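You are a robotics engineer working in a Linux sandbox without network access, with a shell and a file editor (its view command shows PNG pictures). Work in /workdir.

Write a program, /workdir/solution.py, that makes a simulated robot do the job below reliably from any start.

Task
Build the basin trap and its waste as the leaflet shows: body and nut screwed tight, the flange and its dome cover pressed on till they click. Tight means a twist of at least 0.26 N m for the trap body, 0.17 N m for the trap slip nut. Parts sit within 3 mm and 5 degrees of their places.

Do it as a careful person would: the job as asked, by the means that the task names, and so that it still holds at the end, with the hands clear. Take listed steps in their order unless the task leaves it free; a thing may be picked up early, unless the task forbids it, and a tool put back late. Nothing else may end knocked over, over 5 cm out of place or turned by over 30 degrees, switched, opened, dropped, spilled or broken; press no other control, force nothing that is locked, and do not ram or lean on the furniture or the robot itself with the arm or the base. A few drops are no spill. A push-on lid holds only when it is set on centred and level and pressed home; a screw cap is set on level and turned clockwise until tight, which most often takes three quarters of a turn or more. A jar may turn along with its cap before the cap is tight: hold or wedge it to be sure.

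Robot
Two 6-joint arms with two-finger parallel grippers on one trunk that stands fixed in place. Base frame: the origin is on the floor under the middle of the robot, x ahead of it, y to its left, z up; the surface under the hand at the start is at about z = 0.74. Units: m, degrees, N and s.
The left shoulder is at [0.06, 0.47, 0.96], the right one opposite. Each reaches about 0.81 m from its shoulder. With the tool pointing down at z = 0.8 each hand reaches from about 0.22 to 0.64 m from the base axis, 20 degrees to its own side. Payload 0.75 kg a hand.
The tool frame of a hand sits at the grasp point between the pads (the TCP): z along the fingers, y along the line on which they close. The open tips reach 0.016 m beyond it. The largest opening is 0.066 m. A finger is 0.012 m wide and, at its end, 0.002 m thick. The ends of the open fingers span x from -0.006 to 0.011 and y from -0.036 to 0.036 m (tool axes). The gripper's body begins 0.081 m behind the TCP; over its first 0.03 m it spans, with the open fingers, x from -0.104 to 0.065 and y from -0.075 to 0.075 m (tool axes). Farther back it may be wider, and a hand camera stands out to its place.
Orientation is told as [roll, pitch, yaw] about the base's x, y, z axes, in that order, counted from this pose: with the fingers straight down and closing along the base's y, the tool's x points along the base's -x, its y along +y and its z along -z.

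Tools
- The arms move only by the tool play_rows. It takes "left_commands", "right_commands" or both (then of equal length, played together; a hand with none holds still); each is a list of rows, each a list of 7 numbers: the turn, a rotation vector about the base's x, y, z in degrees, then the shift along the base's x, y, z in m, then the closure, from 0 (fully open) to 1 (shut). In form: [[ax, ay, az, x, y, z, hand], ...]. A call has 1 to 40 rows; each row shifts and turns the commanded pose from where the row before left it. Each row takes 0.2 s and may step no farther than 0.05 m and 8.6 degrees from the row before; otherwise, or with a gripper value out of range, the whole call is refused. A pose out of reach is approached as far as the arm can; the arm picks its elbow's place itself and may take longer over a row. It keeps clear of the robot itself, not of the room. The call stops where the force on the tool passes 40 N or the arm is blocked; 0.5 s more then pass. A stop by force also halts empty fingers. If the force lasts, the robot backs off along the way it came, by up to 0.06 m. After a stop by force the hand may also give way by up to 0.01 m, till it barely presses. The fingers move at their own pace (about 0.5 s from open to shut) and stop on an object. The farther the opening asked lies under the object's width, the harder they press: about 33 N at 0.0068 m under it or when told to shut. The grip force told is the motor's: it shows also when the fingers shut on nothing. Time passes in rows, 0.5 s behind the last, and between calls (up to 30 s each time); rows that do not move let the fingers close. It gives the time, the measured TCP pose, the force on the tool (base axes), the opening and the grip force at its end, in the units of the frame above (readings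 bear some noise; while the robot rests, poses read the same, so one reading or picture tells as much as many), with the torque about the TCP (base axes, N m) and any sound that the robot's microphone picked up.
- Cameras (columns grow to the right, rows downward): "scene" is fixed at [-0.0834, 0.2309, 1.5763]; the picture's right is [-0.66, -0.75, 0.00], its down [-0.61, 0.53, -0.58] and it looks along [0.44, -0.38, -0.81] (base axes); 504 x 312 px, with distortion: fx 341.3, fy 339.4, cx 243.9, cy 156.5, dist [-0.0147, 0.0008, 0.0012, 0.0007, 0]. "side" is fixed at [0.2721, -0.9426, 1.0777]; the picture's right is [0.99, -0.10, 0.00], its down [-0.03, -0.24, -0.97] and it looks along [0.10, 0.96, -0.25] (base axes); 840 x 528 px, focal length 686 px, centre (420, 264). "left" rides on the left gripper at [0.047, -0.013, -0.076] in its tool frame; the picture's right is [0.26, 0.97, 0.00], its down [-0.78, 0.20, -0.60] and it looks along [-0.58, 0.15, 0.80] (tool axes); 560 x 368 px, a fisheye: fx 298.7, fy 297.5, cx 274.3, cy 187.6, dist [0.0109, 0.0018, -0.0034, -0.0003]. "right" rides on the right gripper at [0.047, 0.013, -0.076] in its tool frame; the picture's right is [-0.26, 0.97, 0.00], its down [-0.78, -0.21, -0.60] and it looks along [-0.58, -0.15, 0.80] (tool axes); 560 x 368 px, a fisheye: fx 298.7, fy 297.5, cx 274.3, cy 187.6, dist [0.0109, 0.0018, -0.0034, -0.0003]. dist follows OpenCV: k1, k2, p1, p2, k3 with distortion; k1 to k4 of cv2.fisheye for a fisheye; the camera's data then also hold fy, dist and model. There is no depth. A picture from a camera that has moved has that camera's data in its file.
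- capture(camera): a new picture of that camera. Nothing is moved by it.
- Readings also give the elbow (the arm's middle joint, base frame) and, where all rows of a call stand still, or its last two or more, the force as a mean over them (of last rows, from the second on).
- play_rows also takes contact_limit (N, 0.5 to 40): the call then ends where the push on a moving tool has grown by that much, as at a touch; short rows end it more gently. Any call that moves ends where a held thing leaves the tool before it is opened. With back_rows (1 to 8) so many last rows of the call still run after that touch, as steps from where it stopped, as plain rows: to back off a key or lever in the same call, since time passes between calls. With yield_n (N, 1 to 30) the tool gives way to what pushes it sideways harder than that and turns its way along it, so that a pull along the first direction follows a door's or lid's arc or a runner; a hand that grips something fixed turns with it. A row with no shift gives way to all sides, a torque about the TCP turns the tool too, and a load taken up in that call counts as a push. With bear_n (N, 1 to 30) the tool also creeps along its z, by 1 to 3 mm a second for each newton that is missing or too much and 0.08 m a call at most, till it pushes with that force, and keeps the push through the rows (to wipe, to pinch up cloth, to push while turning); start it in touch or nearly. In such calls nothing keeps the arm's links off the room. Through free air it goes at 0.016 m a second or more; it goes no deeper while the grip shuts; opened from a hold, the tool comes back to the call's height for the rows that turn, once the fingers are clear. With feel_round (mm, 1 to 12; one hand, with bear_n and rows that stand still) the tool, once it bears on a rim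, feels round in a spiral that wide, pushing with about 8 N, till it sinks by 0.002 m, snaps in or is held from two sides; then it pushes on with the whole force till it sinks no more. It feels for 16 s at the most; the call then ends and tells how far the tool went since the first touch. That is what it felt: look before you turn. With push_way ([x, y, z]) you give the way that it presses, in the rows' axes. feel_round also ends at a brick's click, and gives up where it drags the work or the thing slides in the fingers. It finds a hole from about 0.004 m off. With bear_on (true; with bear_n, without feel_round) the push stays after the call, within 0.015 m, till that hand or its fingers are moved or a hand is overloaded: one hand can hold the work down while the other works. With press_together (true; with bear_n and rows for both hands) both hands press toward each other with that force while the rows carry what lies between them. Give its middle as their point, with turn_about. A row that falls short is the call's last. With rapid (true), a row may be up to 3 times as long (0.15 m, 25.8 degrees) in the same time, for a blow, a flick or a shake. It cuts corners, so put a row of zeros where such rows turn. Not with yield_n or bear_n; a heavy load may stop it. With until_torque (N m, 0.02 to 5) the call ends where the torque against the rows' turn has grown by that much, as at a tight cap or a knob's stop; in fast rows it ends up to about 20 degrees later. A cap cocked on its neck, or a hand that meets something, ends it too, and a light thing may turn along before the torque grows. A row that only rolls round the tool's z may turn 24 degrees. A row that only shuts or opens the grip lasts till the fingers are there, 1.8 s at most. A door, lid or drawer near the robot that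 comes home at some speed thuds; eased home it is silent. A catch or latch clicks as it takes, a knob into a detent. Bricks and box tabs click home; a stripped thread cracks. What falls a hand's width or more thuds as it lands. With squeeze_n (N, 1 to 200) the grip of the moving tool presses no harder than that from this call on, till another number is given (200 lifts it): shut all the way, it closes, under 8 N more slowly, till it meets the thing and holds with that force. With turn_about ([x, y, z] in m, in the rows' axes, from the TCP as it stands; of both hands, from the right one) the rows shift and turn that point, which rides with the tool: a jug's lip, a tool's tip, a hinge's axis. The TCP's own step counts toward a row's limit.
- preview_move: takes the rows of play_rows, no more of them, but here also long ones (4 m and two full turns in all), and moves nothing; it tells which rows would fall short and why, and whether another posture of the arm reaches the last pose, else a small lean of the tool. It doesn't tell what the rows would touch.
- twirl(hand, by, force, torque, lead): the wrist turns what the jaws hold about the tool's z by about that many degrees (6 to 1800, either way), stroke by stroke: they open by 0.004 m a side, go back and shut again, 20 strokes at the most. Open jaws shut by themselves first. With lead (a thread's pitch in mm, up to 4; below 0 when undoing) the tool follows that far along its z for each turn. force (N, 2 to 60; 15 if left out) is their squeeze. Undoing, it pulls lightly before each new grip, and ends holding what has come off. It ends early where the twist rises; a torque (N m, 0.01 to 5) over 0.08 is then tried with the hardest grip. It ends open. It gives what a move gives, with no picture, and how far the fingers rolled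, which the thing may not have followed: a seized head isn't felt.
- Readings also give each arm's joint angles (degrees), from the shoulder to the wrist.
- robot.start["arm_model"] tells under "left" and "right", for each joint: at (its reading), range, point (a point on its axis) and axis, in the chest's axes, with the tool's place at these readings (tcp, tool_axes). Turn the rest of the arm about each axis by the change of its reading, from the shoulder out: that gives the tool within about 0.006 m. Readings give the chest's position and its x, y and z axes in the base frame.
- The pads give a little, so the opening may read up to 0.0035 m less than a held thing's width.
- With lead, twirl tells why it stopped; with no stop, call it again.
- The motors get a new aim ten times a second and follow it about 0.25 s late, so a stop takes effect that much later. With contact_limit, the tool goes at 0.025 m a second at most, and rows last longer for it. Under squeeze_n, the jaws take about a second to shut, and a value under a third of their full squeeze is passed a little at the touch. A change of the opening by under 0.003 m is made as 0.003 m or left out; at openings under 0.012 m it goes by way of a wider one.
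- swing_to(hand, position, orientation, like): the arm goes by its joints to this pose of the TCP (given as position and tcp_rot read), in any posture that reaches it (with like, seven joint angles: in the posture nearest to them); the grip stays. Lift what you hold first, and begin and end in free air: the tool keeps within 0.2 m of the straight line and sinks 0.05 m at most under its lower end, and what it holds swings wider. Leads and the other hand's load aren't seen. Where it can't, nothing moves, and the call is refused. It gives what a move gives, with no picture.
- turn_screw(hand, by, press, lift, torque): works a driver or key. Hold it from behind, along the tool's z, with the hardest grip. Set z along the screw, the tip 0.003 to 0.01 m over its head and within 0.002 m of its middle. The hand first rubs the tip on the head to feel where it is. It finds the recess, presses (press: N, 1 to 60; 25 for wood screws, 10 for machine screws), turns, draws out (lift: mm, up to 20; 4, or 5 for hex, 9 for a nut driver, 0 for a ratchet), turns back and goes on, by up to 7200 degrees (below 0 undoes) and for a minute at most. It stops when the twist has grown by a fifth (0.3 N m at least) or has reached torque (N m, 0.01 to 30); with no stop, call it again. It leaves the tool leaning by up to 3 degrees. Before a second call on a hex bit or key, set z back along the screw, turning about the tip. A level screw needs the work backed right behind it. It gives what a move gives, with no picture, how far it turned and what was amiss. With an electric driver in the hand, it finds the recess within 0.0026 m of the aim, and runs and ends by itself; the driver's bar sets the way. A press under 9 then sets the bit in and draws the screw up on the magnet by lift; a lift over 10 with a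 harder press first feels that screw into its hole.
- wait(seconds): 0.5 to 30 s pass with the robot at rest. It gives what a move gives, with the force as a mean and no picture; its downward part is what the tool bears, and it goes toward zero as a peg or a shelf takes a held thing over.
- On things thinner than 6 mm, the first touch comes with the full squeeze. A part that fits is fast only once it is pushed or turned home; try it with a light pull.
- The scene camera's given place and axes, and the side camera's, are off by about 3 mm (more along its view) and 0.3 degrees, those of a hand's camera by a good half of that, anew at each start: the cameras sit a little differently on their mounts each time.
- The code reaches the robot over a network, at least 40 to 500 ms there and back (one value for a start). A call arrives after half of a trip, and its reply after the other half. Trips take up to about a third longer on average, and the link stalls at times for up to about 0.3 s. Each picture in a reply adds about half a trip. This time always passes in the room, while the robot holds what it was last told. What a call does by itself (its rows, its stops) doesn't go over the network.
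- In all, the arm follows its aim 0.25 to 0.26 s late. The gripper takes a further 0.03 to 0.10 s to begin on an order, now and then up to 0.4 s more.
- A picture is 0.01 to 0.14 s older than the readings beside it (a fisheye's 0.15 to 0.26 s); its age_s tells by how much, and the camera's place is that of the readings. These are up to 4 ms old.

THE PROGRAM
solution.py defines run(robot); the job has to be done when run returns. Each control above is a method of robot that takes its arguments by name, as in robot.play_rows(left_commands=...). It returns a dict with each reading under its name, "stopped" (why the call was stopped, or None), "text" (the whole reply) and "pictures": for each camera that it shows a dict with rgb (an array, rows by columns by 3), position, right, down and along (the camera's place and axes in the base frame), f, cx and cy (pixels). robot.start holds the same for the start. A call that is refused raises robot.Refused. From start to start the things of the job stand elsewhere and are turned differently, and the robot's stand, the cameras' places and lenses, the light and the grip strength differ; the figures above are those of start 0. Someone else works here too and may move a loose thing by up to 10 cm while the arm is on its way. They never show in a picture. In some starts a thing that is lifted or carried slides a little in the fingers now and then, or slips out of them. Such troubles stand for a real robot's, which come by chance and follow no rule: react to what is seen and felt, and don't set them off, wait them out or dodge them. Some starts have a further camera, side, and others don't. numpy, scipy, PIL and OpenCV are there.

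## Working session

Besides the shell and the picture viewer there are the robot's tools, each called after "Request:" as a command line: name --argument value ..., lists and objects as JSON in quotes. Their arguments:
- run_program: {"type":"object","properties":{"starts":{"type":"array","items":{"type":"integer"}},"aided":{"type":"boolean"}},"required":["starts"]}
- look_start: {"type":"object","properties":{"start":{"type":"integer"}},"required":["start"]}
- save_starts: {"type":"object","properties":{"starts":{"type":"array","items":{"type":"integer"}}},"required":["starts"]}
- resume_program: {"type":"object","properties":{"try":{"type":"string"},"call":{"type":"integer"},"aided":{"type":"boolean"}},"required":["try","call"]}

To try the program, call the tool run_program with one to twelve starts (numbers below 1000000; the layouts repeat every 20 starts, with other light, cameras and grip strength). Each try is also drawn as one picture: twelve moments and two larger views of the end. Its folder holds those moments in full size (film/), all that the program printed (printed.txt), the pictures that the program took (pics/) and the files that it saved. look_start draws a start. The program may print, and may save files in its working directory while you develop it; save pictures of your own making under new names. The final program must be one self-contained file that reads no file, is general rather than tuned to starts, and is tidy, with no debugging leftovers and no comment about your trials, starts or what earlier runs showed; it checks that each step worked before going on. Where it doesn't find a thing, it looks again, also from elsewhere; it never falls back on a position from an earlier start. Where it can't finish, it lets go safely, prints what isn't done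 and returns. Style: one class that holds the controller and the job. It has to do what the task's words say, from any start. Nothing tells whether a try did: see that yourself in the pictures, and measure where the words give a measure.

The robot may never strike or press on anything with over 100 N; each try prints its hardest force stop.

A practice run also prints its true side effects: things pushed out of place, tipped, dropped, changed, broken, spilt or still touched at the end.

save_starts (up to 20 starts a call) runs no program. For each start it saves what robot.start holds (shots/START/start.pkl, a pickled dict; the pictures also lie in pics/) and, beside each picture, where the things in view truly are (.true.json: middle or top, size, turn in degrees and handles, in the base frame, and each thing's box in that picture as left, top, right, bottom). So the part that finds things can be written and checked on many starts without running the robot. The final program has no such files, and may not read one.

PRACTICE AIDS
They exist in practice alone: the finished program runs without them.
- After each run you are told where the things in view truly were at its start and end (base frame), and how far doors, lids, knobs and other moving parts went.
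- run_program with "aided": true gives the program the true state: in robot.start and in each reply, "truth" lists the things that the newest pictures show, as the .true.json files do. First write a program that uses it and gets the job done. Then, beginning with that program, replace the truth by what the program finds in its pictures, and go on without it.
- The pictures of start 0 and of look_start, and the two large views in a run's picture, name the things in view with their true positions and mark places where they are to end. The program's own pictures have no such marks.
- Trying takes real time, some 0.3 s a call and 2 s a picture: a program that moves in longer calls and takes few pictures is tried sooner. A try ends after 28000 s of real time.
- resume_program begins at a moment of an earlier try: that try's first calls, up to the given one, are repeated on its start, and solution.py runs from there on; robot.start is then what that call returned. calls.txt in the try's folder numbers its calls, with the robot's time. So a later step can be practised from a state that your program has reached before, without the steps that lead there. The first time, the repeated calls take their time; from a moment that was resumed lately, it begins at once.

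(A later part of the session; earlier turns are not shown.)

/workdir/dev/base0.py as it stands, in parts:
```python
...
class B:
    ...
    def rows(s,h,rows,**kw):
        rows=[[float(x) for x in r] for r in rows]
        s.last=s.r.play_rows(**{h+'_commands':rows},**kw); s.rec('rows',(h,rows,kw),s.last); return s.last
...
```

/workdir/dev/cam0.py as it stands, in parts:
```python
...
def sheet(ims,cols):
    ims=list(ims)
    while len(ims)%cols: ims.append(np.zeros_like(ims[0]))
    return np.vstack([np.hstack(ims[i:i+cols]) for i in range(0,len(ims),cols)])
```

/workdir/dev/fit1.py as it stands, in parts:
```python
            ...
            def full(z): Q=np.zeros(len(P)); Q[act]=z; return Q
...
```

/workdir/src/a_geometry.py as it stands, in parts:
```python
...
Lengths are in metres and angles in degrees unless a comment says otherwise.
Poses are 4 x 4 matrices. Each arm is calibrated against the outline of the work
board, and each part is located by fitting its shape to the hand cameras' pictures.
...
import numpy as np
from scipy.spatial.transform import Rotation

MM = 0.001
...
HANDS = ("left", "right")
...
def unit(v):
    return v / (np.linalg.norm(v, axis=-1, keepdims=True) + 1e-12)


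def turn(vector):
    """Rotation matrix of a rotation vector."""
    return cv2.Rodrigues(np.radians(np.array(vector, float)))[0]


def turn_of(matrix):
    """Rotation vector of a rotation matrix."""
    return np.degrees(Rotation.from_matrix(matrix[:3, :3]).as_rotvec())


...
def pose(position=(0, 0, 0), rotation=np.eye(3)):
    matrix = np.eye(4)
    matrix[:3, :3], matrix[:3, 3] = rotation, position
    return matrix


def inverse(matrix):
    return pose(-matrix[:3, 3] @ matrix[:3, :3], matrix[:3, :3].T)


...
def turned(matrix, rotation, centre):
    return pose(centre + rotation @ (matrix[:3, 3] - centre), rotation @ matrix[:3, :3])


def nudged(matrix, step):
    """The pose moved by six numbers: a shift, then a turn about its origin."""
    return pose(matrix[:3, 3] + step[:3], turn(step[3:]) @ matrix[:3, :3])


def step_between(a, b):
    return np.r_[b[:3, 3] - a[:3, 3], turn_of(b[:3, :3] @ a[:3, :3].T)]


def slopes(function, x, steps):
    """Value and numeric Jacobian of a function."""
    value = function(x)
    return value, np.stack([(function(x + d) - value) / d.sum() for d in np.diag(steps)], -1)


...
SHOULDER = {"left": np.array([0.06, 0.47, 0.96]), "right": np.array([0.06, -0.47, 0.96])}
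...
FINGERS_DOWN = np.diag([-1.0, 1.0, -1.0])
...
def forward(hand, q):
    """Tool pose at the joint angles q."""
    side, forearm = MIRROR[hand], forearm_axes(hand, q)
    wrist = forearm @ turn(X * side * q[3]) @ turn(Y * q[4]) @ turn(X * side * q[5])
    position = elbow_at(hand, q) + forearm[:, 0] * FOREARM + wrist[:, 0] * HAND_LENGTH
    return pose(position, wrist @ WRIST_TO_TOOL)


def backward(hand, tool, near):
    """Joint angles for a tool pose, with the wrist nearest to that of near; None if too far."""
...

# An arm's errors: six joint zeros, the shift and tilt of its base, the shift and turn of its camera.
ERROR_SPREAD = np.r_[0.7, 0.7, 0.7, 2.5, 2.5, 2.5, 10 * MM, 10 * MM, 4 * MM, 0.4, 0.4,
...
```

View /workdir/start0/pics/000_side.png

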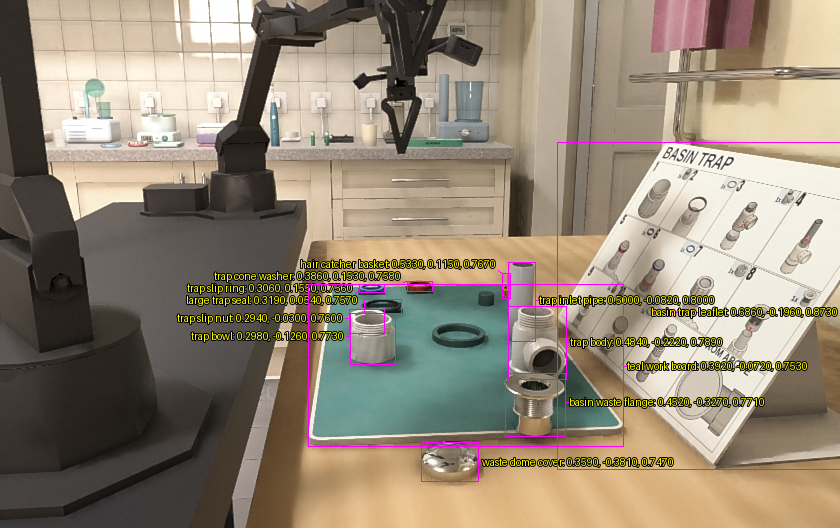

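View /workdir/v/leaf3.png

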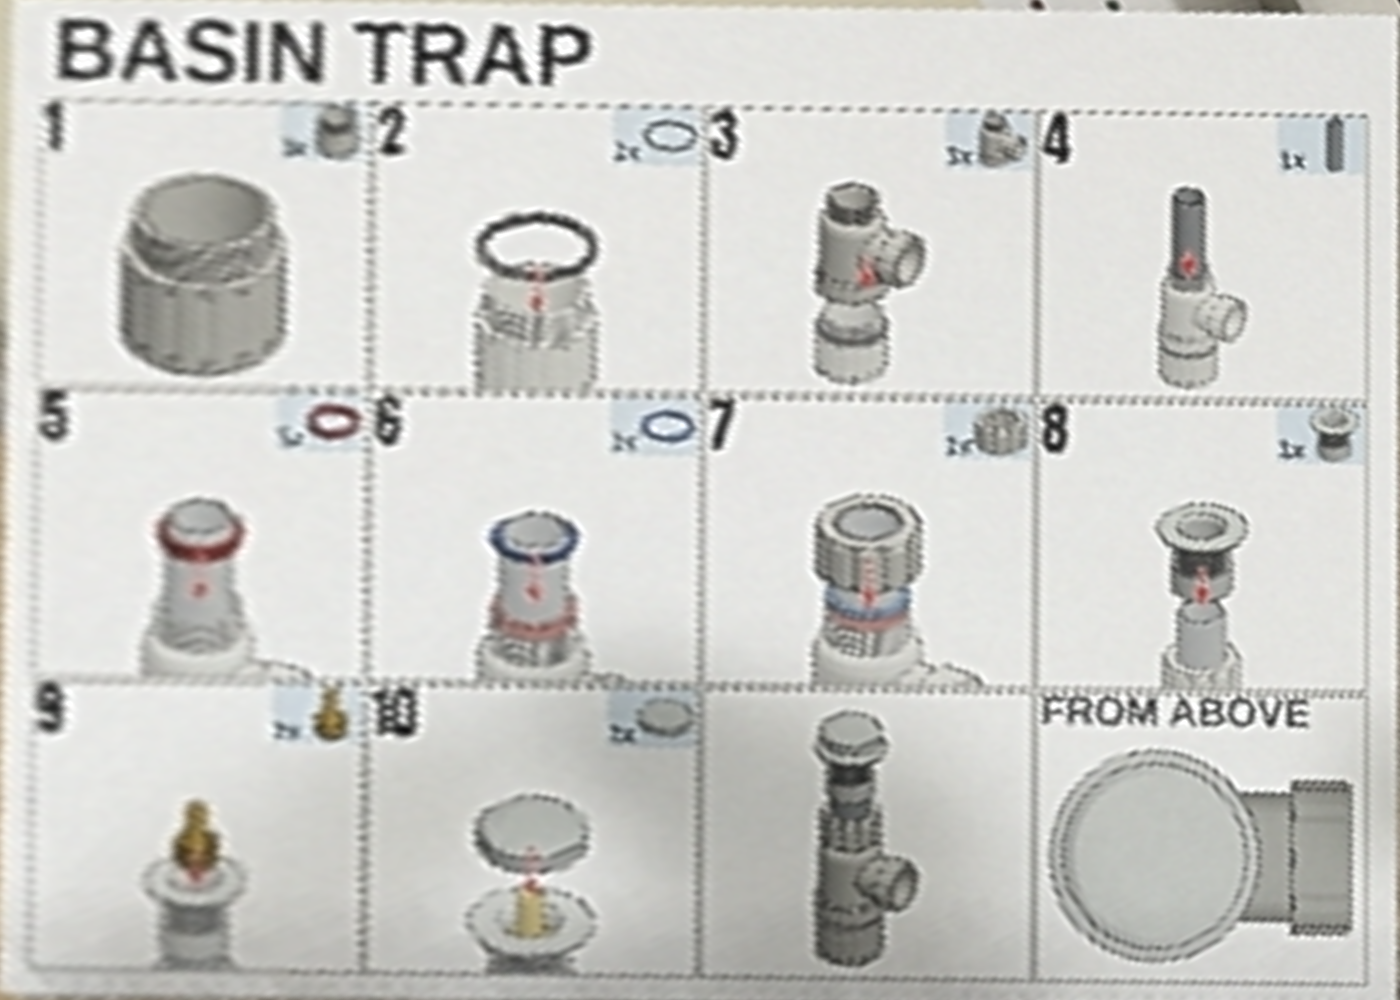

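View /workdir/v/hands0.png

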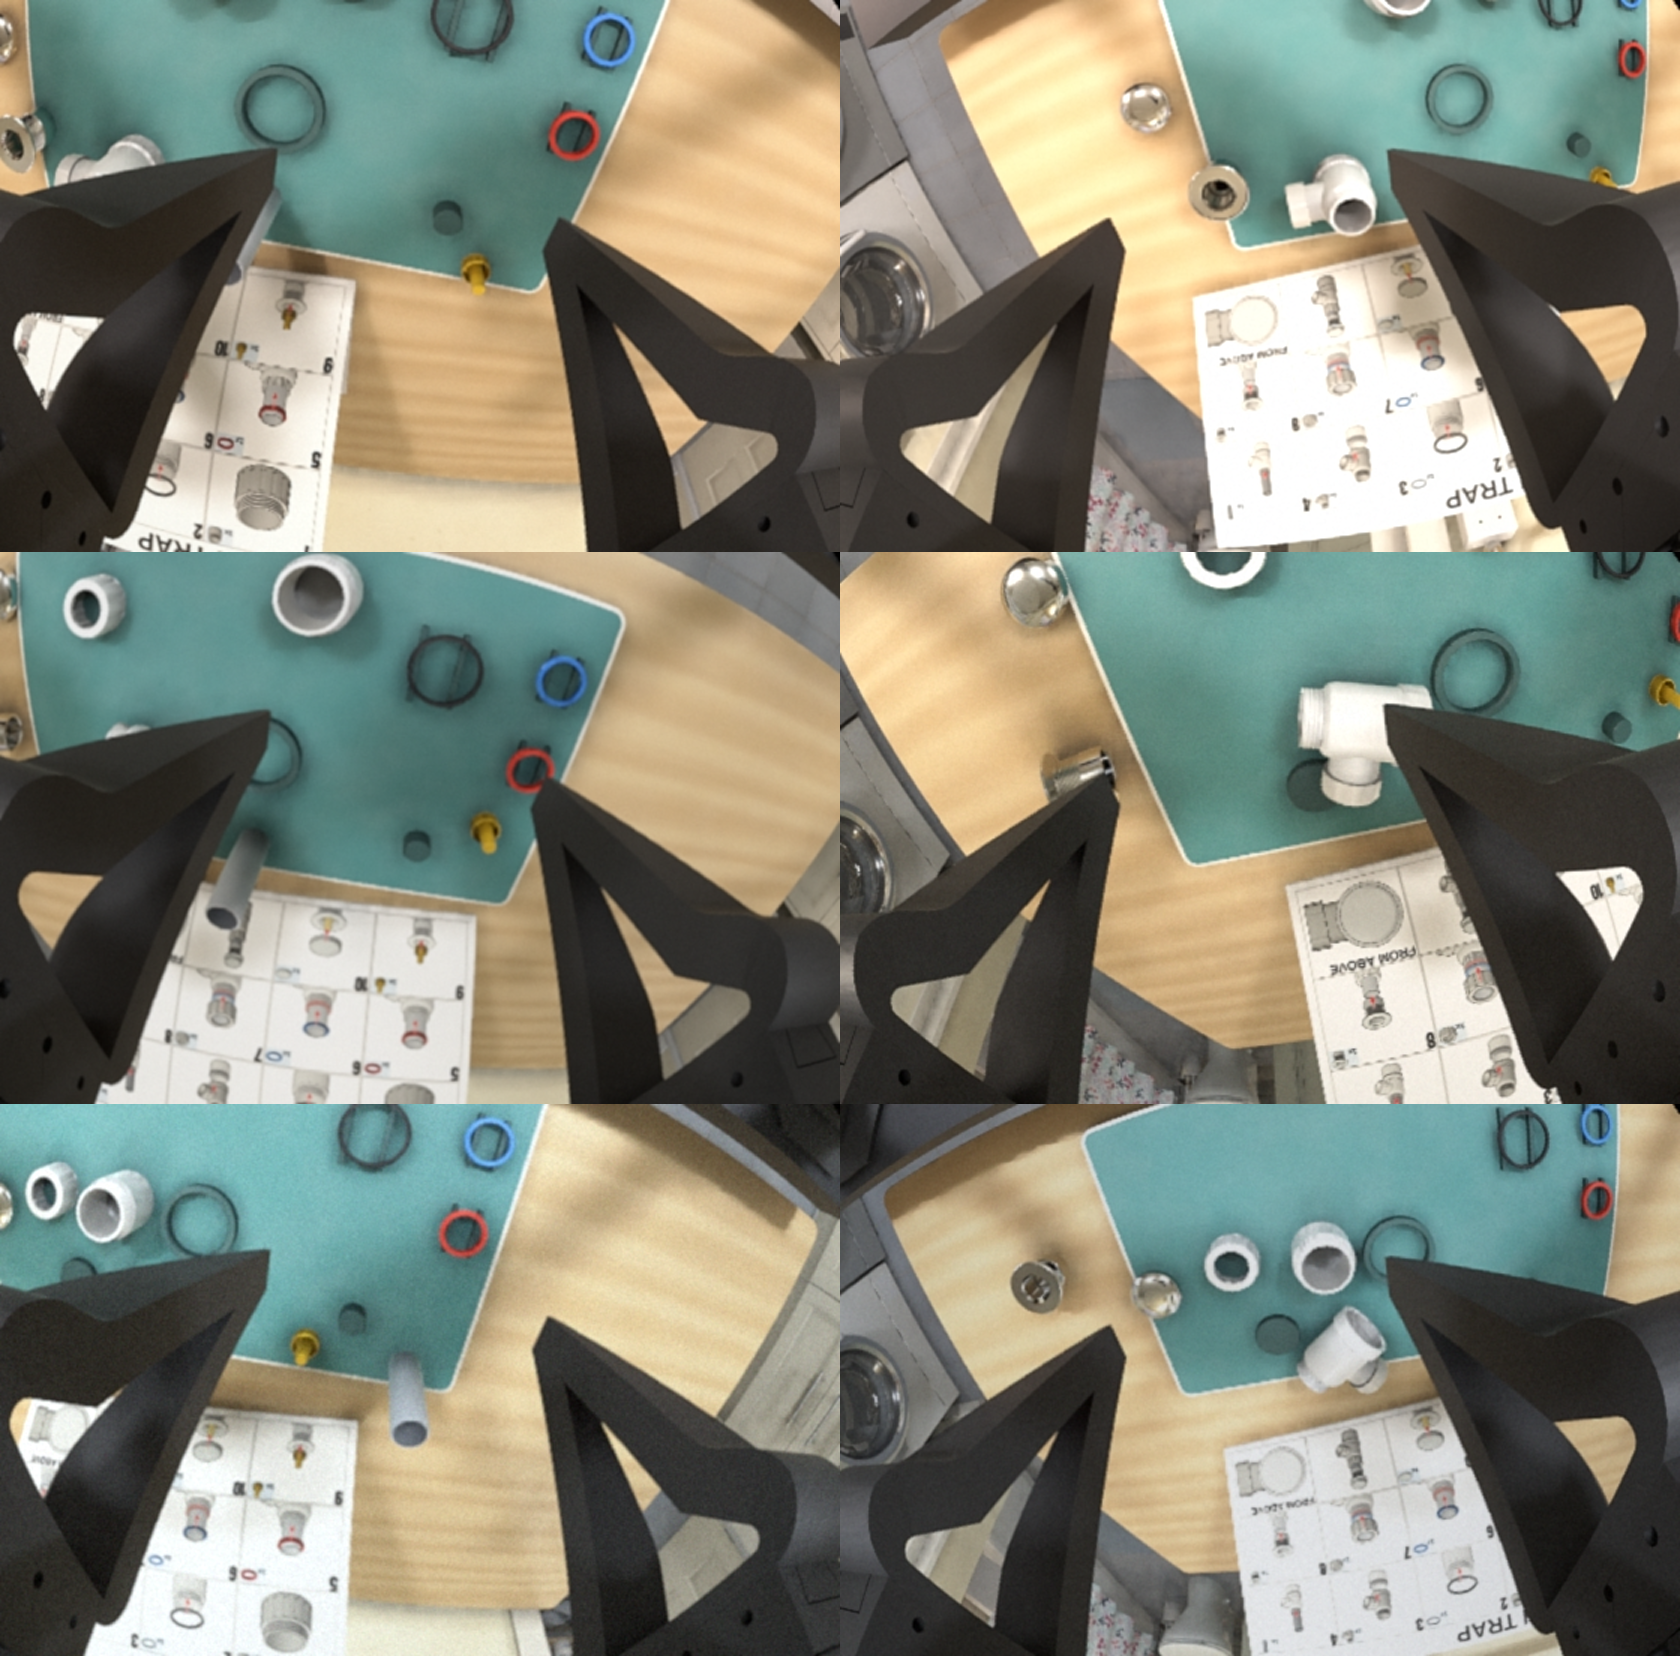

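```bash
cd /workdir; ls shots/0 shots/0/pics runs/005_start0 runs/005_start0/pics | head -90; cat shots/0/pics/*scene.true.json 2>/dev/null | head -c 3500
```

```text
runs/005_start0:
calls.txt
film
film.png
log.pkl
pics
printed.txt
solution.py

runs/005_start0/pics:
000_left.json
000_left.png
000_right.json
000_right.png
000_scene.json
000_scene.png
000_side.json
000_side.png
002_scene.json
002_scene.png
003_side.json
003_side.png
006_right.json
006_right.png
010_right.json
010_right.png
013_right.json
013_right.png
017_right.json
017_right.png
021_right.json
021_right.png
024_right.json
024_right.png
028_right.json
028_right.png
032_right.json
032_right.png
035_right.json
035_right.png
039_right.json
039_right.png
043_right.json
043_right.png
046_right.json
046_right.png
050_right.json
050_right.png
053_right.json
053_right.png
057_right.json
057_right.png
060_right.json
060_right.png
064_right.json
064_right.png
068_right.json
068_right.png
071_right.json
071_right.png
075_right.json
075_right.png
078_right.json
078_right.png
082_right.json
082_right.png
085_right.json
085_right.png
089_right.json
089_right.png
092_right.json
092_right.png
096_right.json
096_right.png
098_scene.json
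098_scene.png
099_side.json
099_side.png
102_left.json
102_left.png
106_left.json
106_left.png
109_left.json
109_left.png
113_left.json
113_left.png
116_left.json
116_left.png
120_left.json
120_left.png
{"time_s": 0.0, "things": [{"name": "trap bowl", "centre": [0.298, -0.126, 0.773], "size": [0.056, 0.056, 0.05], "yaw": -74.0, "tilt": 0, "foot_top_z": [0.748, 0.798], "box": [241, 161, 262, 186]}, {"name": "large trap seal", "centre": [0.319, 0.054, 0.757], "size": [0.057, 0.057, 0.004], "yaw": -91.0, "tilt": 0, "foot_top_z": [0.755, 0.759], "box": [185, 199, 207, 218]}, {"name": "trap inlet pipe", "centre": [0.5, -0.082, 0.8], "size": [0.032, 0.032, 0.105], "yaw": 155.0, "tilt": 0, "foot_top_z": [0.748, 0.853], "box": [188, 117, 202, 148]}, {"name": "trap cone washer", "centre": [0.386, 0.153, 0.758], "size": [0.041, 0.041, 0.007], "yaw": -91.0, "tilt": 0, "foot_top_z": [0.755, 0.762], "box": [143, 206, 158, 221]}, {"name": "trap slip ring", "centre": [0.306, 0.155, 0.756], "size": [0.041, 0.041, 0.003], "yaw": -91.0, "tilt": 0, "foot_top_z": [0.755, 0.758], "box": [159, 227, 175, 243]}, {"name": "hair catcher basket", "centre": [0.533, 0.115, 0.767], "size": [0.026, 0.026, 0.038], "yaw": -171.0, "tilt": 0, "foot_top_z": [0.748, 0.786], "box": [133, 167, 140, 177]}, {"name": "trap body", "centre": [0.484, -0.222, 0.789], "size": [0.084, 0.058, 0.082], "yaw": -91.0, "tilt": 0, "foot_top_z": [0.748, 0.83], "box": [223, 104, 249, 133]}, {"name": "trap slip nut", "centre": [0.294, -0.03, 0.76], "size": [0.051, 0.051, 0.024], "yaw": -161.0, "tilt": 0, "foot_top_z": [0.748, 0.772], "box": [217, 187, 236, 207]}, {"name": "basin waste flange", "centre": [0.452, -0.327, 0.771], "size": [0.059, 0.059, 0.046], "yaw": -118.0, "tilt": 0, "foot_top_z": [0.748, 0.794], "box": [257, 98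, 276, 118]}, {"name": "waste dome cover", "centre": [0.359, -0.381, 0.747], "size": [0.052, 0.052, 0.015], "yaw": -157.0, "tilt": 0, "foot_top_z": [0.74, 0.755], "box": [289, 116, 306, 129]}, {"name": "teal work board", "centre": [0.392, -0.072, 0.753], "size": [0.53, 0.32, 0.026], "yaw": -91.0, "tilt": 0, "foot_top_z": [0.74, 0.766], "box": [121, 98, 317, 266]}, {"name": "basin trap leaflet", "centre": [0.686, -0.196, 0.873], "size": [0.42, 0.193, 0.265], "yaw": -87.0, "tilt": 0, "foot_top_z": [0.74, 1.005], "box": [104, -5, 254, 145]}]}
```

```bash
cd /workdir; cat > dev/layouts.py <<'EOF'
import json,glob,numpy as np,cv2
def things(s):
    T={}
    for f in sorted(glob.glob(f'/workdir/shots/{s}/pics/*.true.json')):
        for t in json.load(open(f))['things']: T[t['name']]=t
    return T
if __name__=='__main__':
    ims=[]
    for s in range(20):
        T=things(s); b=T['teal work board']; c=np.array(b['centre'][:2]); y=np.radians(b['yaw']+90)
        R=np.array([[np.cos(y),-np.sin(y)],[np.sin(y),np.cos(y)]])
        im=np.full((230,400,3),235,np.uint8); px=lambda p:(int(200-p[1]*380),int(225-(p[0]-0.15)*380))
        cv2.fillPoly(im,[np.array([px(c+R@[i*.16,j*.265]) for i,j in((1,1),(1,-1),(-1,-1),(-1,1))])],(190,200,140))
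        for sh in((.06,.47),(.06,-.47)): cv2.circle(im,px(sh),int(.58*380),(0,140,255),1)
        for p,r in(((.02,0),.038),((.095,-.135),.022),((.1,.14),.012)): cv2.circle(im,px(c+R@p),int(r*380),(90,90,90),1)
        for n,t in T.items():
            k=[k for k in('bowl','seal','pipe','washer','slip ring','basket','body','nut','flange','dome') if k in n]
            if k: cv2.circle(im,px(t['centre']),int(t['size'][1]*190),(0,0,255) if t['tilt']>5 else (0,0,0),1); cv2.putText(im,k[0][:3],np.array(px(t['centre']))+[-9,3],0,.33,(120,0,0),1)
        cv2.putText(im,str(s),(3,18),0,.6,(0,0,0),2); ims.append(im)
        t=T.get('trap body')
        if t: print(s,'body',((np.array(t['centre'][:2])-c)@R).round(3),t['tilt'],t['yaw'],t['foot_top_z'],'missing',12-len(T))
    cv2.imwrite('/workdir/v/a.png',np.vstack([np.hstack(ims[i:i+4]) for i in range(0,20,4)]))
EOF
python dev/layouts.py
```

```text
0 body [ 0.095 -0.148] 0 -91.0 [0.748, 0.83] missing 0
1 body [ 0.047 -0.1  ] 94 -16.0 [0.742, 0.809] missing 0
2 body [ 0.126 -0.068] 94 43.0 [0.738, 0.809] missing 1
3 body [ 0.054 -0.121] 94 -23.0 [0.741, 0.811] missing 0
4 body [ 0.097 -0.147] 0 -91.0 [0.748, 0.83] missing 1
5 body [ 0.095 -0.148] 0 -91.0 [0.748, 0.83] missing 0
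6 body [ 0.072 -0.065] 94 39.0 [0.738, 0.809] missing 1
7 body [ 0.095 -0.148] 0 -90.0 [0.748, 0.83] missing 0
8 body [ 0.103 -0.005] 91 -50.0 [0.74, 0.809] missing 0
9 body [ 0.065 -0.158] 94 15.0 [0.741, 0.811] missing 1
10 body [0.101 0.05 ] 94 -138.0 [0.738, 0.809] missing 1
11 body [ 0.095 -0.029] 94 -121.0 [0.738, 0.809] missing 0
12 body [0.107 0.063] 94 -123.0 [0.738, 0.809] missing 1
13 body [ 0.095 -0.148] 0 -90.0 [0.748, 0.83] missing 1
14 body [ 0.095 -0.148] 0 -90.0 [0.748, 0.83] missing 1
15 body [0.088 0.054] 94 133.0 [0.738, 0.809] missing 1
16 body [ 0.094 -0.149] 0 -90.0 [0.748, 0.83] missing 1
17 body [0.118 0.018] 94 -24.0 [0.738, 0.809] missing 1
18 body [0.108 0.001] 94 32.0 [0.738, 0.809] missing 0
19 body [0.126 0.021] 94 73.0 [0.738, 0.809] missing 0
```

View /workdir/v/a.png

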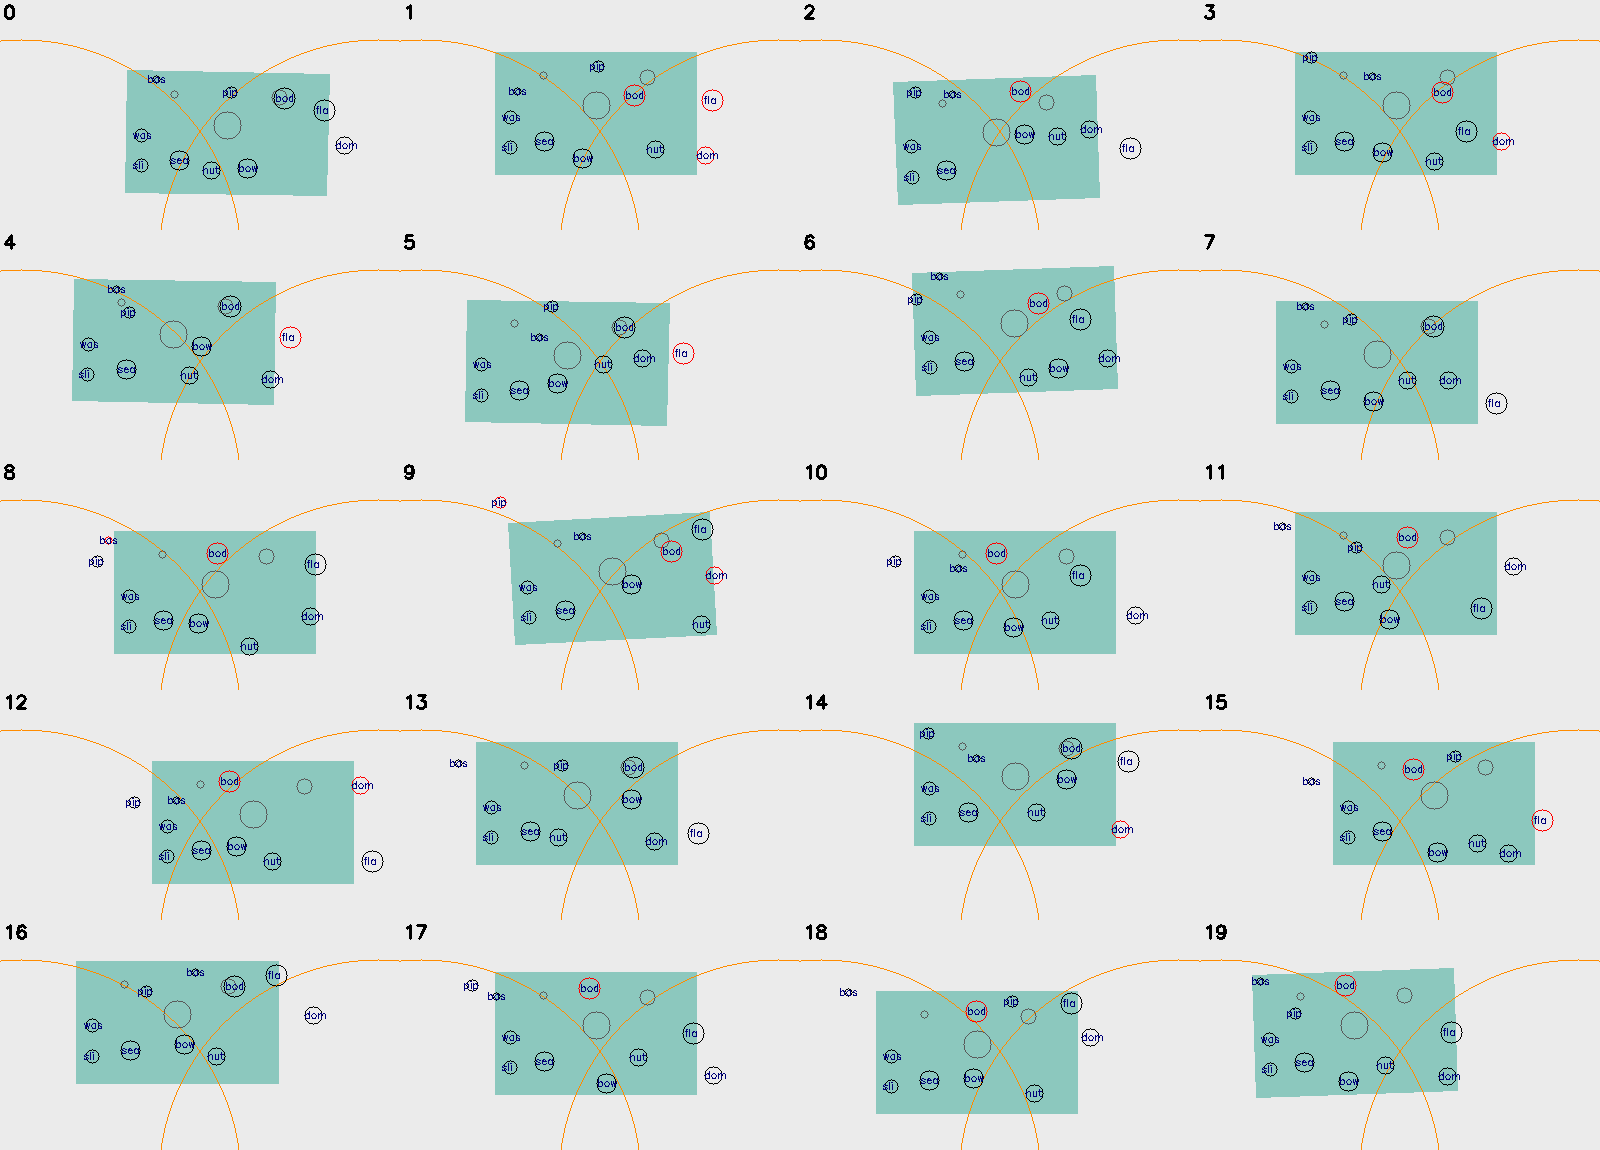

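```bash
cd /workdir; python - <<'EOF'
s=open('src/a_geometry.py').read()
i=s.index("# An arm's errors")
s=s[:i]+'''def jacobian(hand, q):
    """How the tool shifts and turns for one degree of each joint."""
    tool = forward(hand, q)
    return slopes(lambda at: step_between(tool, forward(hand, at)), q, [0.01] * 6)[1]
'''
s=s.replace('''Poses are 4 x 4 matrices. Each''','''Poses are 4 x 4 matrices, told from the middle of the work board's top. Each''')
open('src/a_geometry.py','w').write(s)
EOF
cat > src/b_pictures.py <<'EOF'


# ------------------------------------------------------------------ pictures

def bulge(lens, theta):
    """The fisheye's stretch at an angle (in radians) from its axis."""
    return np.polyval([*lens.dist[::-1], 1], theta**2)


def project(shot, points):
    """Pixels at which a shot shows the points."""
    seen = (points - shot.camera[:3, 3]) @ shot.camera[:3, :3]
    off = np.hypot(seen[..., 0], seen[..., 1]) + 1e-12
    theta = np.arctan2(off, seen[..., 2])
    stretch = theta * bulge(shot.lens, np.minimum(theta, 1.4)) / off
    return seen[..., :2] * stretch[..., None] * shot.lens.focus + shot.lens.centre


def rays(lens, pixels):
    """Directions of pixels in the camera's axes."""
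    flat = (pixels - lens.centre) / lens.focus
    theta = off = np.linalg.norm(flat, axis=-1, keepdims=True) + 1e-12
    for _ in range(4):
        theta = off / bulge(lens, theta)
    return np.concatenate([flat * np.sin(theta) / off, np.cos(theta)], -1)


def on_level(camera, directions, height=0.0):
    """Where rays of a camera meet a level plane."""
    ways = directions @ camera[:3, :3].T
    return camera[:3, 3] + ways * (height - camera[2, 3]) / np.minimum(ways[..., 2:], -1e-3)


def sample(image, pixels):
    """Values of an image at a table of pixels; zero outside it."""
    return cv2.remap(image, pixels.astype(np.float32), None, cv2.INTER_LINEAR)


def peak(rows):
    """Place and height of the highest value of each row."""
    at = np.clip(rows.argmax(1), 1, rows.shape[1] - 2)
    before, top, after = (rows[np.arange(len(rows)), at + k] for k in (-1, 0, 1))
    return at + np.clip(0.5 * (before - after) / (before - 2 * top + after - 1e-9), -1, 1), top


def is_teal(image):
    red, green, blue = np.moveaxis(image, -1, 0)
    return (green - red > 0.15 * green + 2) & (green > 35) & (abs(blue - green) < 0.28 * green)


def is_wood(image):
    red, green, blue = np.moveaxis(image, -1, 0)
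    return (red > green - 8) & (red - blue > 0.05 * red + 3) & (red > 60)


def board_outline(shot):
    """Rays to the line where the board's teal meets its white rim, and to one pixel outside it."""
    teal = cv2.morphologyEx(is_teal(shot.image).astype(np.uint8), cv2.MORPH_OPEN, np.ones((3, 3)))
    contours = cv2.findContours(teal, cv2.RETR_EXTERNAL, cv2.CHAIN_APPROX_NONE)[0]
    contours = [c[:, 0].astype(float) for c in contours if cv2.contourArea(c) > 400]
    if not contours:
        return np.zeros((2, 0, 3))
    pixels = np.vstack(contours)[::5]
    along = unit(np.vstack([np.roll(c, -6, 0) - np.roll(c, 6, 0) for c in contours]))[::5]
    outward = along[:, ::-1] * [-1, 1]
    reach = np.linalg.norm(on_level(shot.camera, rays(shot.lens, pixels)) - shot.camera[:3, 3], axis=1)
    past_rim = np.outer(shot.lens.focus[0] / reach, [0.012, 0.018, 0.024])
    beyond = sample(shot.image, pixels[:, None] + past_rim[..., None] * outward[:, None])
    red = sample(shot.image, pixels[:, None] + np.arange(-4, 4.1, 0.5)[:, None] * outward[:, None])[..., 0]
    at, rise = peak(red[:, 2:] - red[:, :-2])
    pixels += (at / 2 - 3.5)[:, None] * outward
    good = (rise > 12) & is_wood(beyond).any(1) & (red.min(1) > 0)
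    return rays(shot.lens, np.stack([pixels, pixels + outward])[:, good])
EOF
cat > src/c_calibration.py <<'EOF'


# ------------------------------------------------------------------ calibration

BOARD_HALF, BOARD_CORNER = np.array([0.156, 0.2615]), 0.009

# An arm's errors: six joint zeros, the shift and tilt of its base, the shift and turn of its
# camera, and the pixels by which that camera's blur moves the board's outline.
ERROR_SPREAD = np.r_[3, 0.7, 0.7, 2.5, 2.5, 2.5, 0.04, 0.04, 0.008, 0.4, 0.4, [2 * MM] * 3, [0.3] * 3, 0.4]
JOINT_PLAY = np.full(6, 0.05)


def base_pose(hand, errors):
    return turned(pose(errors[6:9]), turn([*errors[9:11], 0]), SHOULDER[hand] + errors[6:9])


def true_tool(hand, errors, q):
    return base_pose(hand, errors) @ forward(hand, q + errors[:6])


def true_camera(arm, errors, q):
    return true_tool(arm.name, errors, q) @ nudged(arm.mount, errors[11:17])


def beyond_board(points):
    """Signed distance of points from the board's teal area, seen from above."""
    out = np.abs(points[..., :2]) - BOARD_HALF + BOARD_CORNER
    return np.linalg.norm(np.maximum(out, 0), axis=-1) + np.minimum(out.max(-1), 0) - BOARD_CORNER


def outline_misfit(arm, shot, errors, play):
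    """Pixels by which a shot's outline misses the board, and their slopes for the errors."""
    shot.camera = true_camera(arm, errors, shot.q + play)
    shot.tool = true_tool(arm.name, errors, shot.q + play)
    on, outside = on_level(shot.camera, shot.outline)
    pixel = np.maximum(abs(beyond_board(outside) - beyond_board(on)), 0.7 * MM * shot.camera[2, 3] / 0.3)
    miss, by_camera = slopes(lambda step: beyond_board(on_level(nudged(shot.camera, step), shot.outline[0])) / pixel,
                             np.zeros(6), [1e-5] * 3 + [1e-3] * 3)
    by_errors = slopes(lambda e: step_between(shot.camera, true_camera(arm, e, shot.q + play)),
                       errors, ERROR_SPREAD * 1e-3)[1]
    return miss + errors[17], by_camera @ by_errors + np.eye(18)[17]


def calibrate(arm, shots, tolerances):
    """Refine the arm's errors from shots of the board; return the share of the outline that fits."""
    size = len(ERROR_SPREAD)
    prior = block_diag(arm.knowledge, *[np.diag(JOINT_PLAY**-2.0)] * len(shots))
    change = np.zeros(len(prior))
    for tolerance in tolerances:
        normal, pull, misses = prior.copy(), prior @ change, []
        for index, shot in enumerate(shots):
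            own = np.r_[:size, size + 6 * index:size + 6 * index + 6]
            miss, slope = outline_misfit(arm, shot, arm.errors + change[:size], change[own[size:]])
            slope = np.c_[slope, slope[:, :6]]
            weight = 0.3 / tolerance**2 / (1 + (miss / tolerance / 2)**2)**2
            normal[np.ix_(own, own)] += slope.T * weight @ slope
            pull[own] += slope.T * weight @ miss
            misses.extend(miss)
        change -= np.linalg.solve(normal, pull)
    arm.errors = arm.errors + change[:size]
    arm.knowledge = np.linalg.inv(np.linalg.inv(normal)[:size, :size])
    for shot, play in zip(shots, change[size:].reshape(-1, 6)):
        outline_misfit(arm, shot, arm.errors, play)
    return np.sum(np.abs(misses) < 1) / max(len(misses), 100)


def board_middle(shots):
    """Rough middle of the board, from where the shots show teal."""
    grid = np.stack(np.meshgrid(np.arange(0, 0.9, 0.01), np.arange(-0.6, 0.6, 0.01), [0.0]), -1)[:, :, 0]
    votes = np.zeros(grid.shape[:2], np.float32)
    for shot in shots:
        seen = sample(shot.image, project(shot, grid))
        votes += 1.0 * is_teal(seen) - is_wood(seen)
    fit = cv2.boxFilter(np.sign(votes), -1, tuple(int(200 * half) for half in BOARD_HALF))
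    return grid[np.unravel_index(fit.argmax(), fit.shape)]
EOF
sed -i 's/^from scipy.spatial.transform import Rotation/from scipy.linalg import block_diag\nfrom scipy.spatial.transform import Rotation/' src/a_geometry.py
cat > dev/t_cal.py <<'EOF'
import pickle,time,sys
exec(''.join(open(f'/workdir/src/{n}.py').read() for n in('a_geometry','b_pictures','c_calibration')))
np.set_printoptions(precision=2,suppress=True,linewidth=200)
def rd(h,r):
    T=pose(r[h+'_position'],Rotation.from_euler('xyz',r[h+'_tcp_rot'],degrees=True).as_matrix()@FINGERS_DOWN); return T,backward(h,T,np.delete(r[h+'_joint angles'],2))
for run in('005_start0','005_start1'):
  L=pickle.load(open(f'/workdir/runs/{run}/log.pkl','rb'))
  for h in HANDS:
    caps=[r for k,a,r in L if k=='cap' and a==h]
    arm=SimpleNamespace(name=h,errors=np.zeros(18),knowledge=np.diag(ERROR_SPREAD**-2.)); arm.errors[8]=-0.748
    shots=[];A=[];b=[]
    for r in caps:
        p=r['pic']; T,q=rd(h,r['state']); C=pose(p['position'],np.stack([p['right'],p['down'],p['along']],1))
        A.append(np.c_[T[:3,:3],np.eye(3)]); b.append(C[:3,3]-T[:3,3])
        if not shots: arm.mount=inverse(T)@C
        s=SimpleNamespace(q=q,image=cv2.GaussianBlur(p['rgb'].astype(np.float32),(0,0),0.7),lens=SimpleNamespace(focus=np.array([p['f'],p['fy']]),centre=np.array([p['cx'],p['cy']]),dist=p['dist']))
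        s.camera=true_camera(arm,arm.errors,q); s.outline=board_outline(s); shots.append(s)
    x=np.linalg.lstsq(np.vstack(A),np.concatenate(b),rcond=None)[0]
    t=time.time(); first=shots[::5]; mid=board_middle(first); arm.errors[6:9]-=mid
    print(run,h,'mid',mid,[len(s.outline[0]) for s in shots],'given mount',x*1e3)
    print(calibrate(arm,first,[30,20,12,8,5,3,2,1.2,.8,.5,.5]),time.time()-t)
    sc=np.r_[[1]*6,[1e3]*3,1,1,[1e3]*3,1,1,1,1]
    print(arm.errors*sc,'\n',np.sqrt(np.diag(np.linalg.inv(arm.knowledge)))*sc)
    out=[]
    for s in shots:
        if any(s is f for f in first): continue
        T0=true_tool(h,arm.errors,s.q); sh=calibrate(arm,[s],[2,1,.5,.5]); out.append(np.r_[sh,(s.tool-T0)[:3,3]*1e3])
    print(np.array(out).T)
    print(arm.errors*sc,'\n',np.sqrt(np.diag(np.linalg.inv(arm.knowledge)))*sc,'\nmount',nudged(arm.mount,arm.errors[11:17])[:3,3]*1e3,turn_of(nudged(arm.mount,arm.errors[11:17])))
EOF
python dev/t_cal.py
```

```text
005_start0 left mid [ 0.38 -0.04  0.  ] [120, 112, 139, 105, 152, 101, 125, 91, 97, 92, 74, 78, 144, 89, 89, 99, 104, 75, 104, 96, 112, 100, 92, 71, 91, 68] given mount [ 47.19 -12.49 -75.5   -0.01   0.56   0.04]
0.8763066202090593 0.36051416397094727
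[  -0.62   -0.15   -0.51   -1.9    -2.67   -2.94 -414.38   64.4  -749.96   -0.17    0.24   -0.28   -1.12    1.14   -0.31   -0.13    0.06    0.08] 
 [0.13 0.47 0.41 0.14 0.32 0.33 1.43 1.51 3.06 0.21 0.2  0.64 0.48 1.38 0.08 0.09 0.3  0.3 ]
[[ 0.79  0.78  0.83  0.92  0.79  0.77  0.76  0.69  0.66  0.78  0.71  0.8   0.8   0.63  0.81  0.88  0.88  0.82  0.63  0.84]
 [ 0.41  0.27  0.06 -0.17  0.02 -0.09  0.   -0.27 -0.03  0.08 -0.05  0.05 -0.03 -0.17  0.09 -0.1   0.03 -0.08  0.03  0.14]
 [-0.21  0.03 -0.03  0.17  0.33 -0.08 -0.09 -0.25  0.02  0.04 -0.06  0.21  0.02 -0.13  0.02 -0.11  0.14 -0.11  0.2  -0.12]
 [-0.17  0.15  0.11  0.3  -0.2   0.11  0.08 -0.06 -0.03 -0.37  0.    0.04 -0.17  0.01 -0.06  0.31 -0.03  0.02 -0.06 -0.37]]
[  -0.63   -0.17   -0.3    -1.94   -2.98   -2.9  -414.23   64.18 -747.55   -0.07    0.38    0.02   -1.39    1.46   -0.34   -0.15    0.07    0.16] 
 [0.06 0.26 0.18 0.08 0.13 0.3  0.61 0.62 1.45 0.14 0.13 0.29 0.33 0.71 0.04 0.04 0.3  0.18] 
mount [ 46.76 -13.67 -74.5 ] [-31.63 -23.9   72.44]
005_start0 right mid [ 0.39 -0.05  0.  ] [97, 120, 92, 98, 143, 173, 162, 127, 125, 137, 139, 130, 124, 119, 112, 150, 141, 154, 111, 165, 93, 122, 94, 125, 126, 132] given mount [ 47.13  12.47 -75.52   0.65   1.45  -0.68]
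0.6798469387755102 0.4649221897125244
[   1.43    0.23   -0.04   -0.43    1.25    0.03 -378.92   65.51 -742.7    -0.17   -0.03    0.12    1.6     0.29   -0.06   -0.03   -0.03    0.05] 
 [0.13 0.37 0.38 0.17 0.34 0.34 1.36 0.94 2.55 0.27 0.22 0.62 0.77 1.61 0.1  0.08 0.3  0.24]
[[ 0.62  0.58  0.79  0.47  0.47  0.68  0.64  0.53  0.52  0.57  0.66  0.57  0.5   0.45  0.68  0.53  0.73  0.75  0.51  0.44]
 [-0.18  0.   -0.16 -0.01  0.11 -0.   -0.28 -0.26  0.08 -0.06 -0.07 -0.08 -0.03  0.26  0.43  0.07  0.1  -0.08  0.02 -0.01]
 [ 0.3  -0.07 -0.25  0.07 -0.05 -0.16 -0.2  -0.16 -0.17 -0.32  0.11  0.06  0.04 -0.1  -0.08  0.08 -0.13  0.21  0.07  0.33]
 [ 0.4  -0.18 -0.7   0.16  0.16  0.04 -0.6  -0.52  0.03 -0.1  -0.15 -0.12  0.08 -0.81 -0.06  0.2  -0.    0.07 -0.01 -0.03]]
[   1.38    0.11   -0.36   -0.57    1.56    0.05 -380.21   65.66 -745.58   -0.17    0.11    0.79    1.68   -0.72   -0.01   -0.1    -0.03   -0.07] 
 [0.06 0.22 0.19 0.07 0.15 0.3  0.53 0.53 1.22 0.13 0.12 0.29 0.37 0.72 0.04 0.04 0.3  0.14] 
mount [ 47.73  13.   -74.97] [-25.82 -33.45 100.65]
005_start1 left mid [0.44 0.03 0.  ] [103, 143, 95, 119, 96, 128, 104, 148, 103, 106, 94, 117, 104, 63, 81, 124, 90, 111, 80, 85, 153, 119, 113, 87, 86, 75] given mount [ 47.08 -12.5  -75.22   0.61  -0.56   0.35]
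0.9054652880354506 0.5685267448425293
[  -0.06   -0.12    0.36    0.15   -1.27   -2.88 -447.2    -9.98 -744.53    0.01    0.17    2.21    2.14   -0.38   -0.1    -0.01   -0.01    0.24] 
 [0.12 0.4  0.37 0.17 0.4  0.33 1.2  1.15 2.8  0.22 0.22 0.81 0.57 1.32 0.09 0.09 0.3  0.25]
[[ 0.9   0.82  0.83  0.92  0.75  0.93  0.88  0.92  0.89  0.87  0.63  0.79  0.76  1.    0.8   0.85  0.9   0.94  0.85  0.8 ]
 [ 0.28  0.17  0.1  -0.16 -0.12  0.12  0.6  -0.03 -0.07 -0.09 -0.08  0.03 -0.07  0.04 -0.09 -0.02  0.18 -0.14  0.34  0.04]
 [ 0.35 -0.14  0.36  0.08  0.32 -0.13  0.22 -0.08  0.11 -0.07  0.18 -0.01  0.03  0.26  0.03 -0.28 -0.18 -0.06  0.28 -0.22]
 [ 0.65  0.18 -0.19 -0.39  0.13 -0.28 -0.4   0.15  0.18  0.08 -0.01 -0.01  0.02 -0.54  0.06  0.6   0.04  0.17 -0.04  0.09]]
[  -0.05   -0.15    0.17    0.14   -1.09   -2.89 -447.12   -9.08 -744.96   -0.01    0.23    2.66    2.23    0.28   -0.08   -0.03   -0.01    0.22] 
 [0.06 0.22 0.19 0.08 0.15 0.3  0.61 0.54 1.35 0.11 0.13 0.28 0.33 0.66 0.04 0.04 0.3  0.15] 
mount [ 49.4  -11.15 -75.25] [-31.17 -23.89  72.42]
005_start1 right mid [ 0.43 -0.02  0.  ] [167, 80, 147, 132, 125, 152, 125, 152, 108, 112, 130, 184, 93, 166, 136, 115, 93, 185, 111, 119, 95, 88, 111, 154, 142, 91] given mount [ 47.11  12.5  -75.4    0.7   -2.33  -0.82]
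0.7613333333333333 0.3466203212738037
[   0.88   -0.12   -0.67   -2.45   -2.43    0.75 -454.96   -8.9  -747.54   -0.03    0.38   -1.53    3.16   -0.07   -0.14   -0.14   -0.06   -0.05] 
 [0.13 0.44 0.38 0.17 0.32 0.33 1.24 1.38 2.77 0.24 0.22 0.69 0.44 1.39 0.07 0.09 0.3  0.24]
[[ 0.62  0.71  0.62  0.58  0.78  0.62  0.68  0.88  0.48  0.62  0.54  0.57  0.82  0.58  0.86  0.73  0.57  0.54  0.69  0.82]
 [ 0.2  -0.03  0.07  0.14 -0.36  0.05  0.13 -0.03  0.4   0.17  0.03  0.23 -0.04  0.03 -0.12  0.04 -0.22 -0.23  0.2   0.07]
 [ 0.31 -0.36  0.01 -0.11 -0.48 -0.06  0.01 -0.05 -0.15 -0.17  0.04  0.09  0.16 -0.07  0.03 -0.1   0.19  0.16 -0.04  0.09]
 [ 0.63 -0.3  -0.09 -0.1  -0.19 -0.04  0.02  0.14 -1.13 -0.15  0.14  0.34 -0.12  0.21 -0.45  0.02  0.02  0.07 -0.19  0.08]]
[   0.84   -0.3    -0.51   -2.53   -2.64    0.74 -455.12   -8.62 -746.14   -0.17    0.65   -1.55    3.03    0.17   -0.11   -0.16   -0.05    0.06] 
 [0.06 0.25 0.18 0.08 0.13 0.3  0.66 0.58 1.33 0.14 0.13 0.28 0.33 0.71 0.04 0.04 0.3  0.14] 
mount [ 47.3   13.86 -74.32] [-25.85 -33.28 100.75]
```

```bash
cd /workdir; cat >> dev/t_cal.py <<'EOF'
sys.path.insert(0,'/workdir/dev'); from cam0 import draw,sheet
ims=[]
for s in [shots[i] for i in(1,8,10,13,22,23)]:
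    im=np.ascontiguousarray(np.clip(s.image[...,::-1],0,255).astype(np.uint8)); m,_=outline_misfit(arm,s,arm.errors,np.zeros(6)); uv=project(s,on_level(s.camera,s.outline[0]))
    for p,e in zip(uv,m): cv2.circle(im,tuple(map(int,p)),2,(0,255,0) if abs(e)<1 else (0,0,255),-1)
    ims.append(im)
cv2.imwrite('/workdir/v/a.png',sheet(ims,3))
EOF
python dev/t_cal.py >/dev/null
```

```text
(no output)
```

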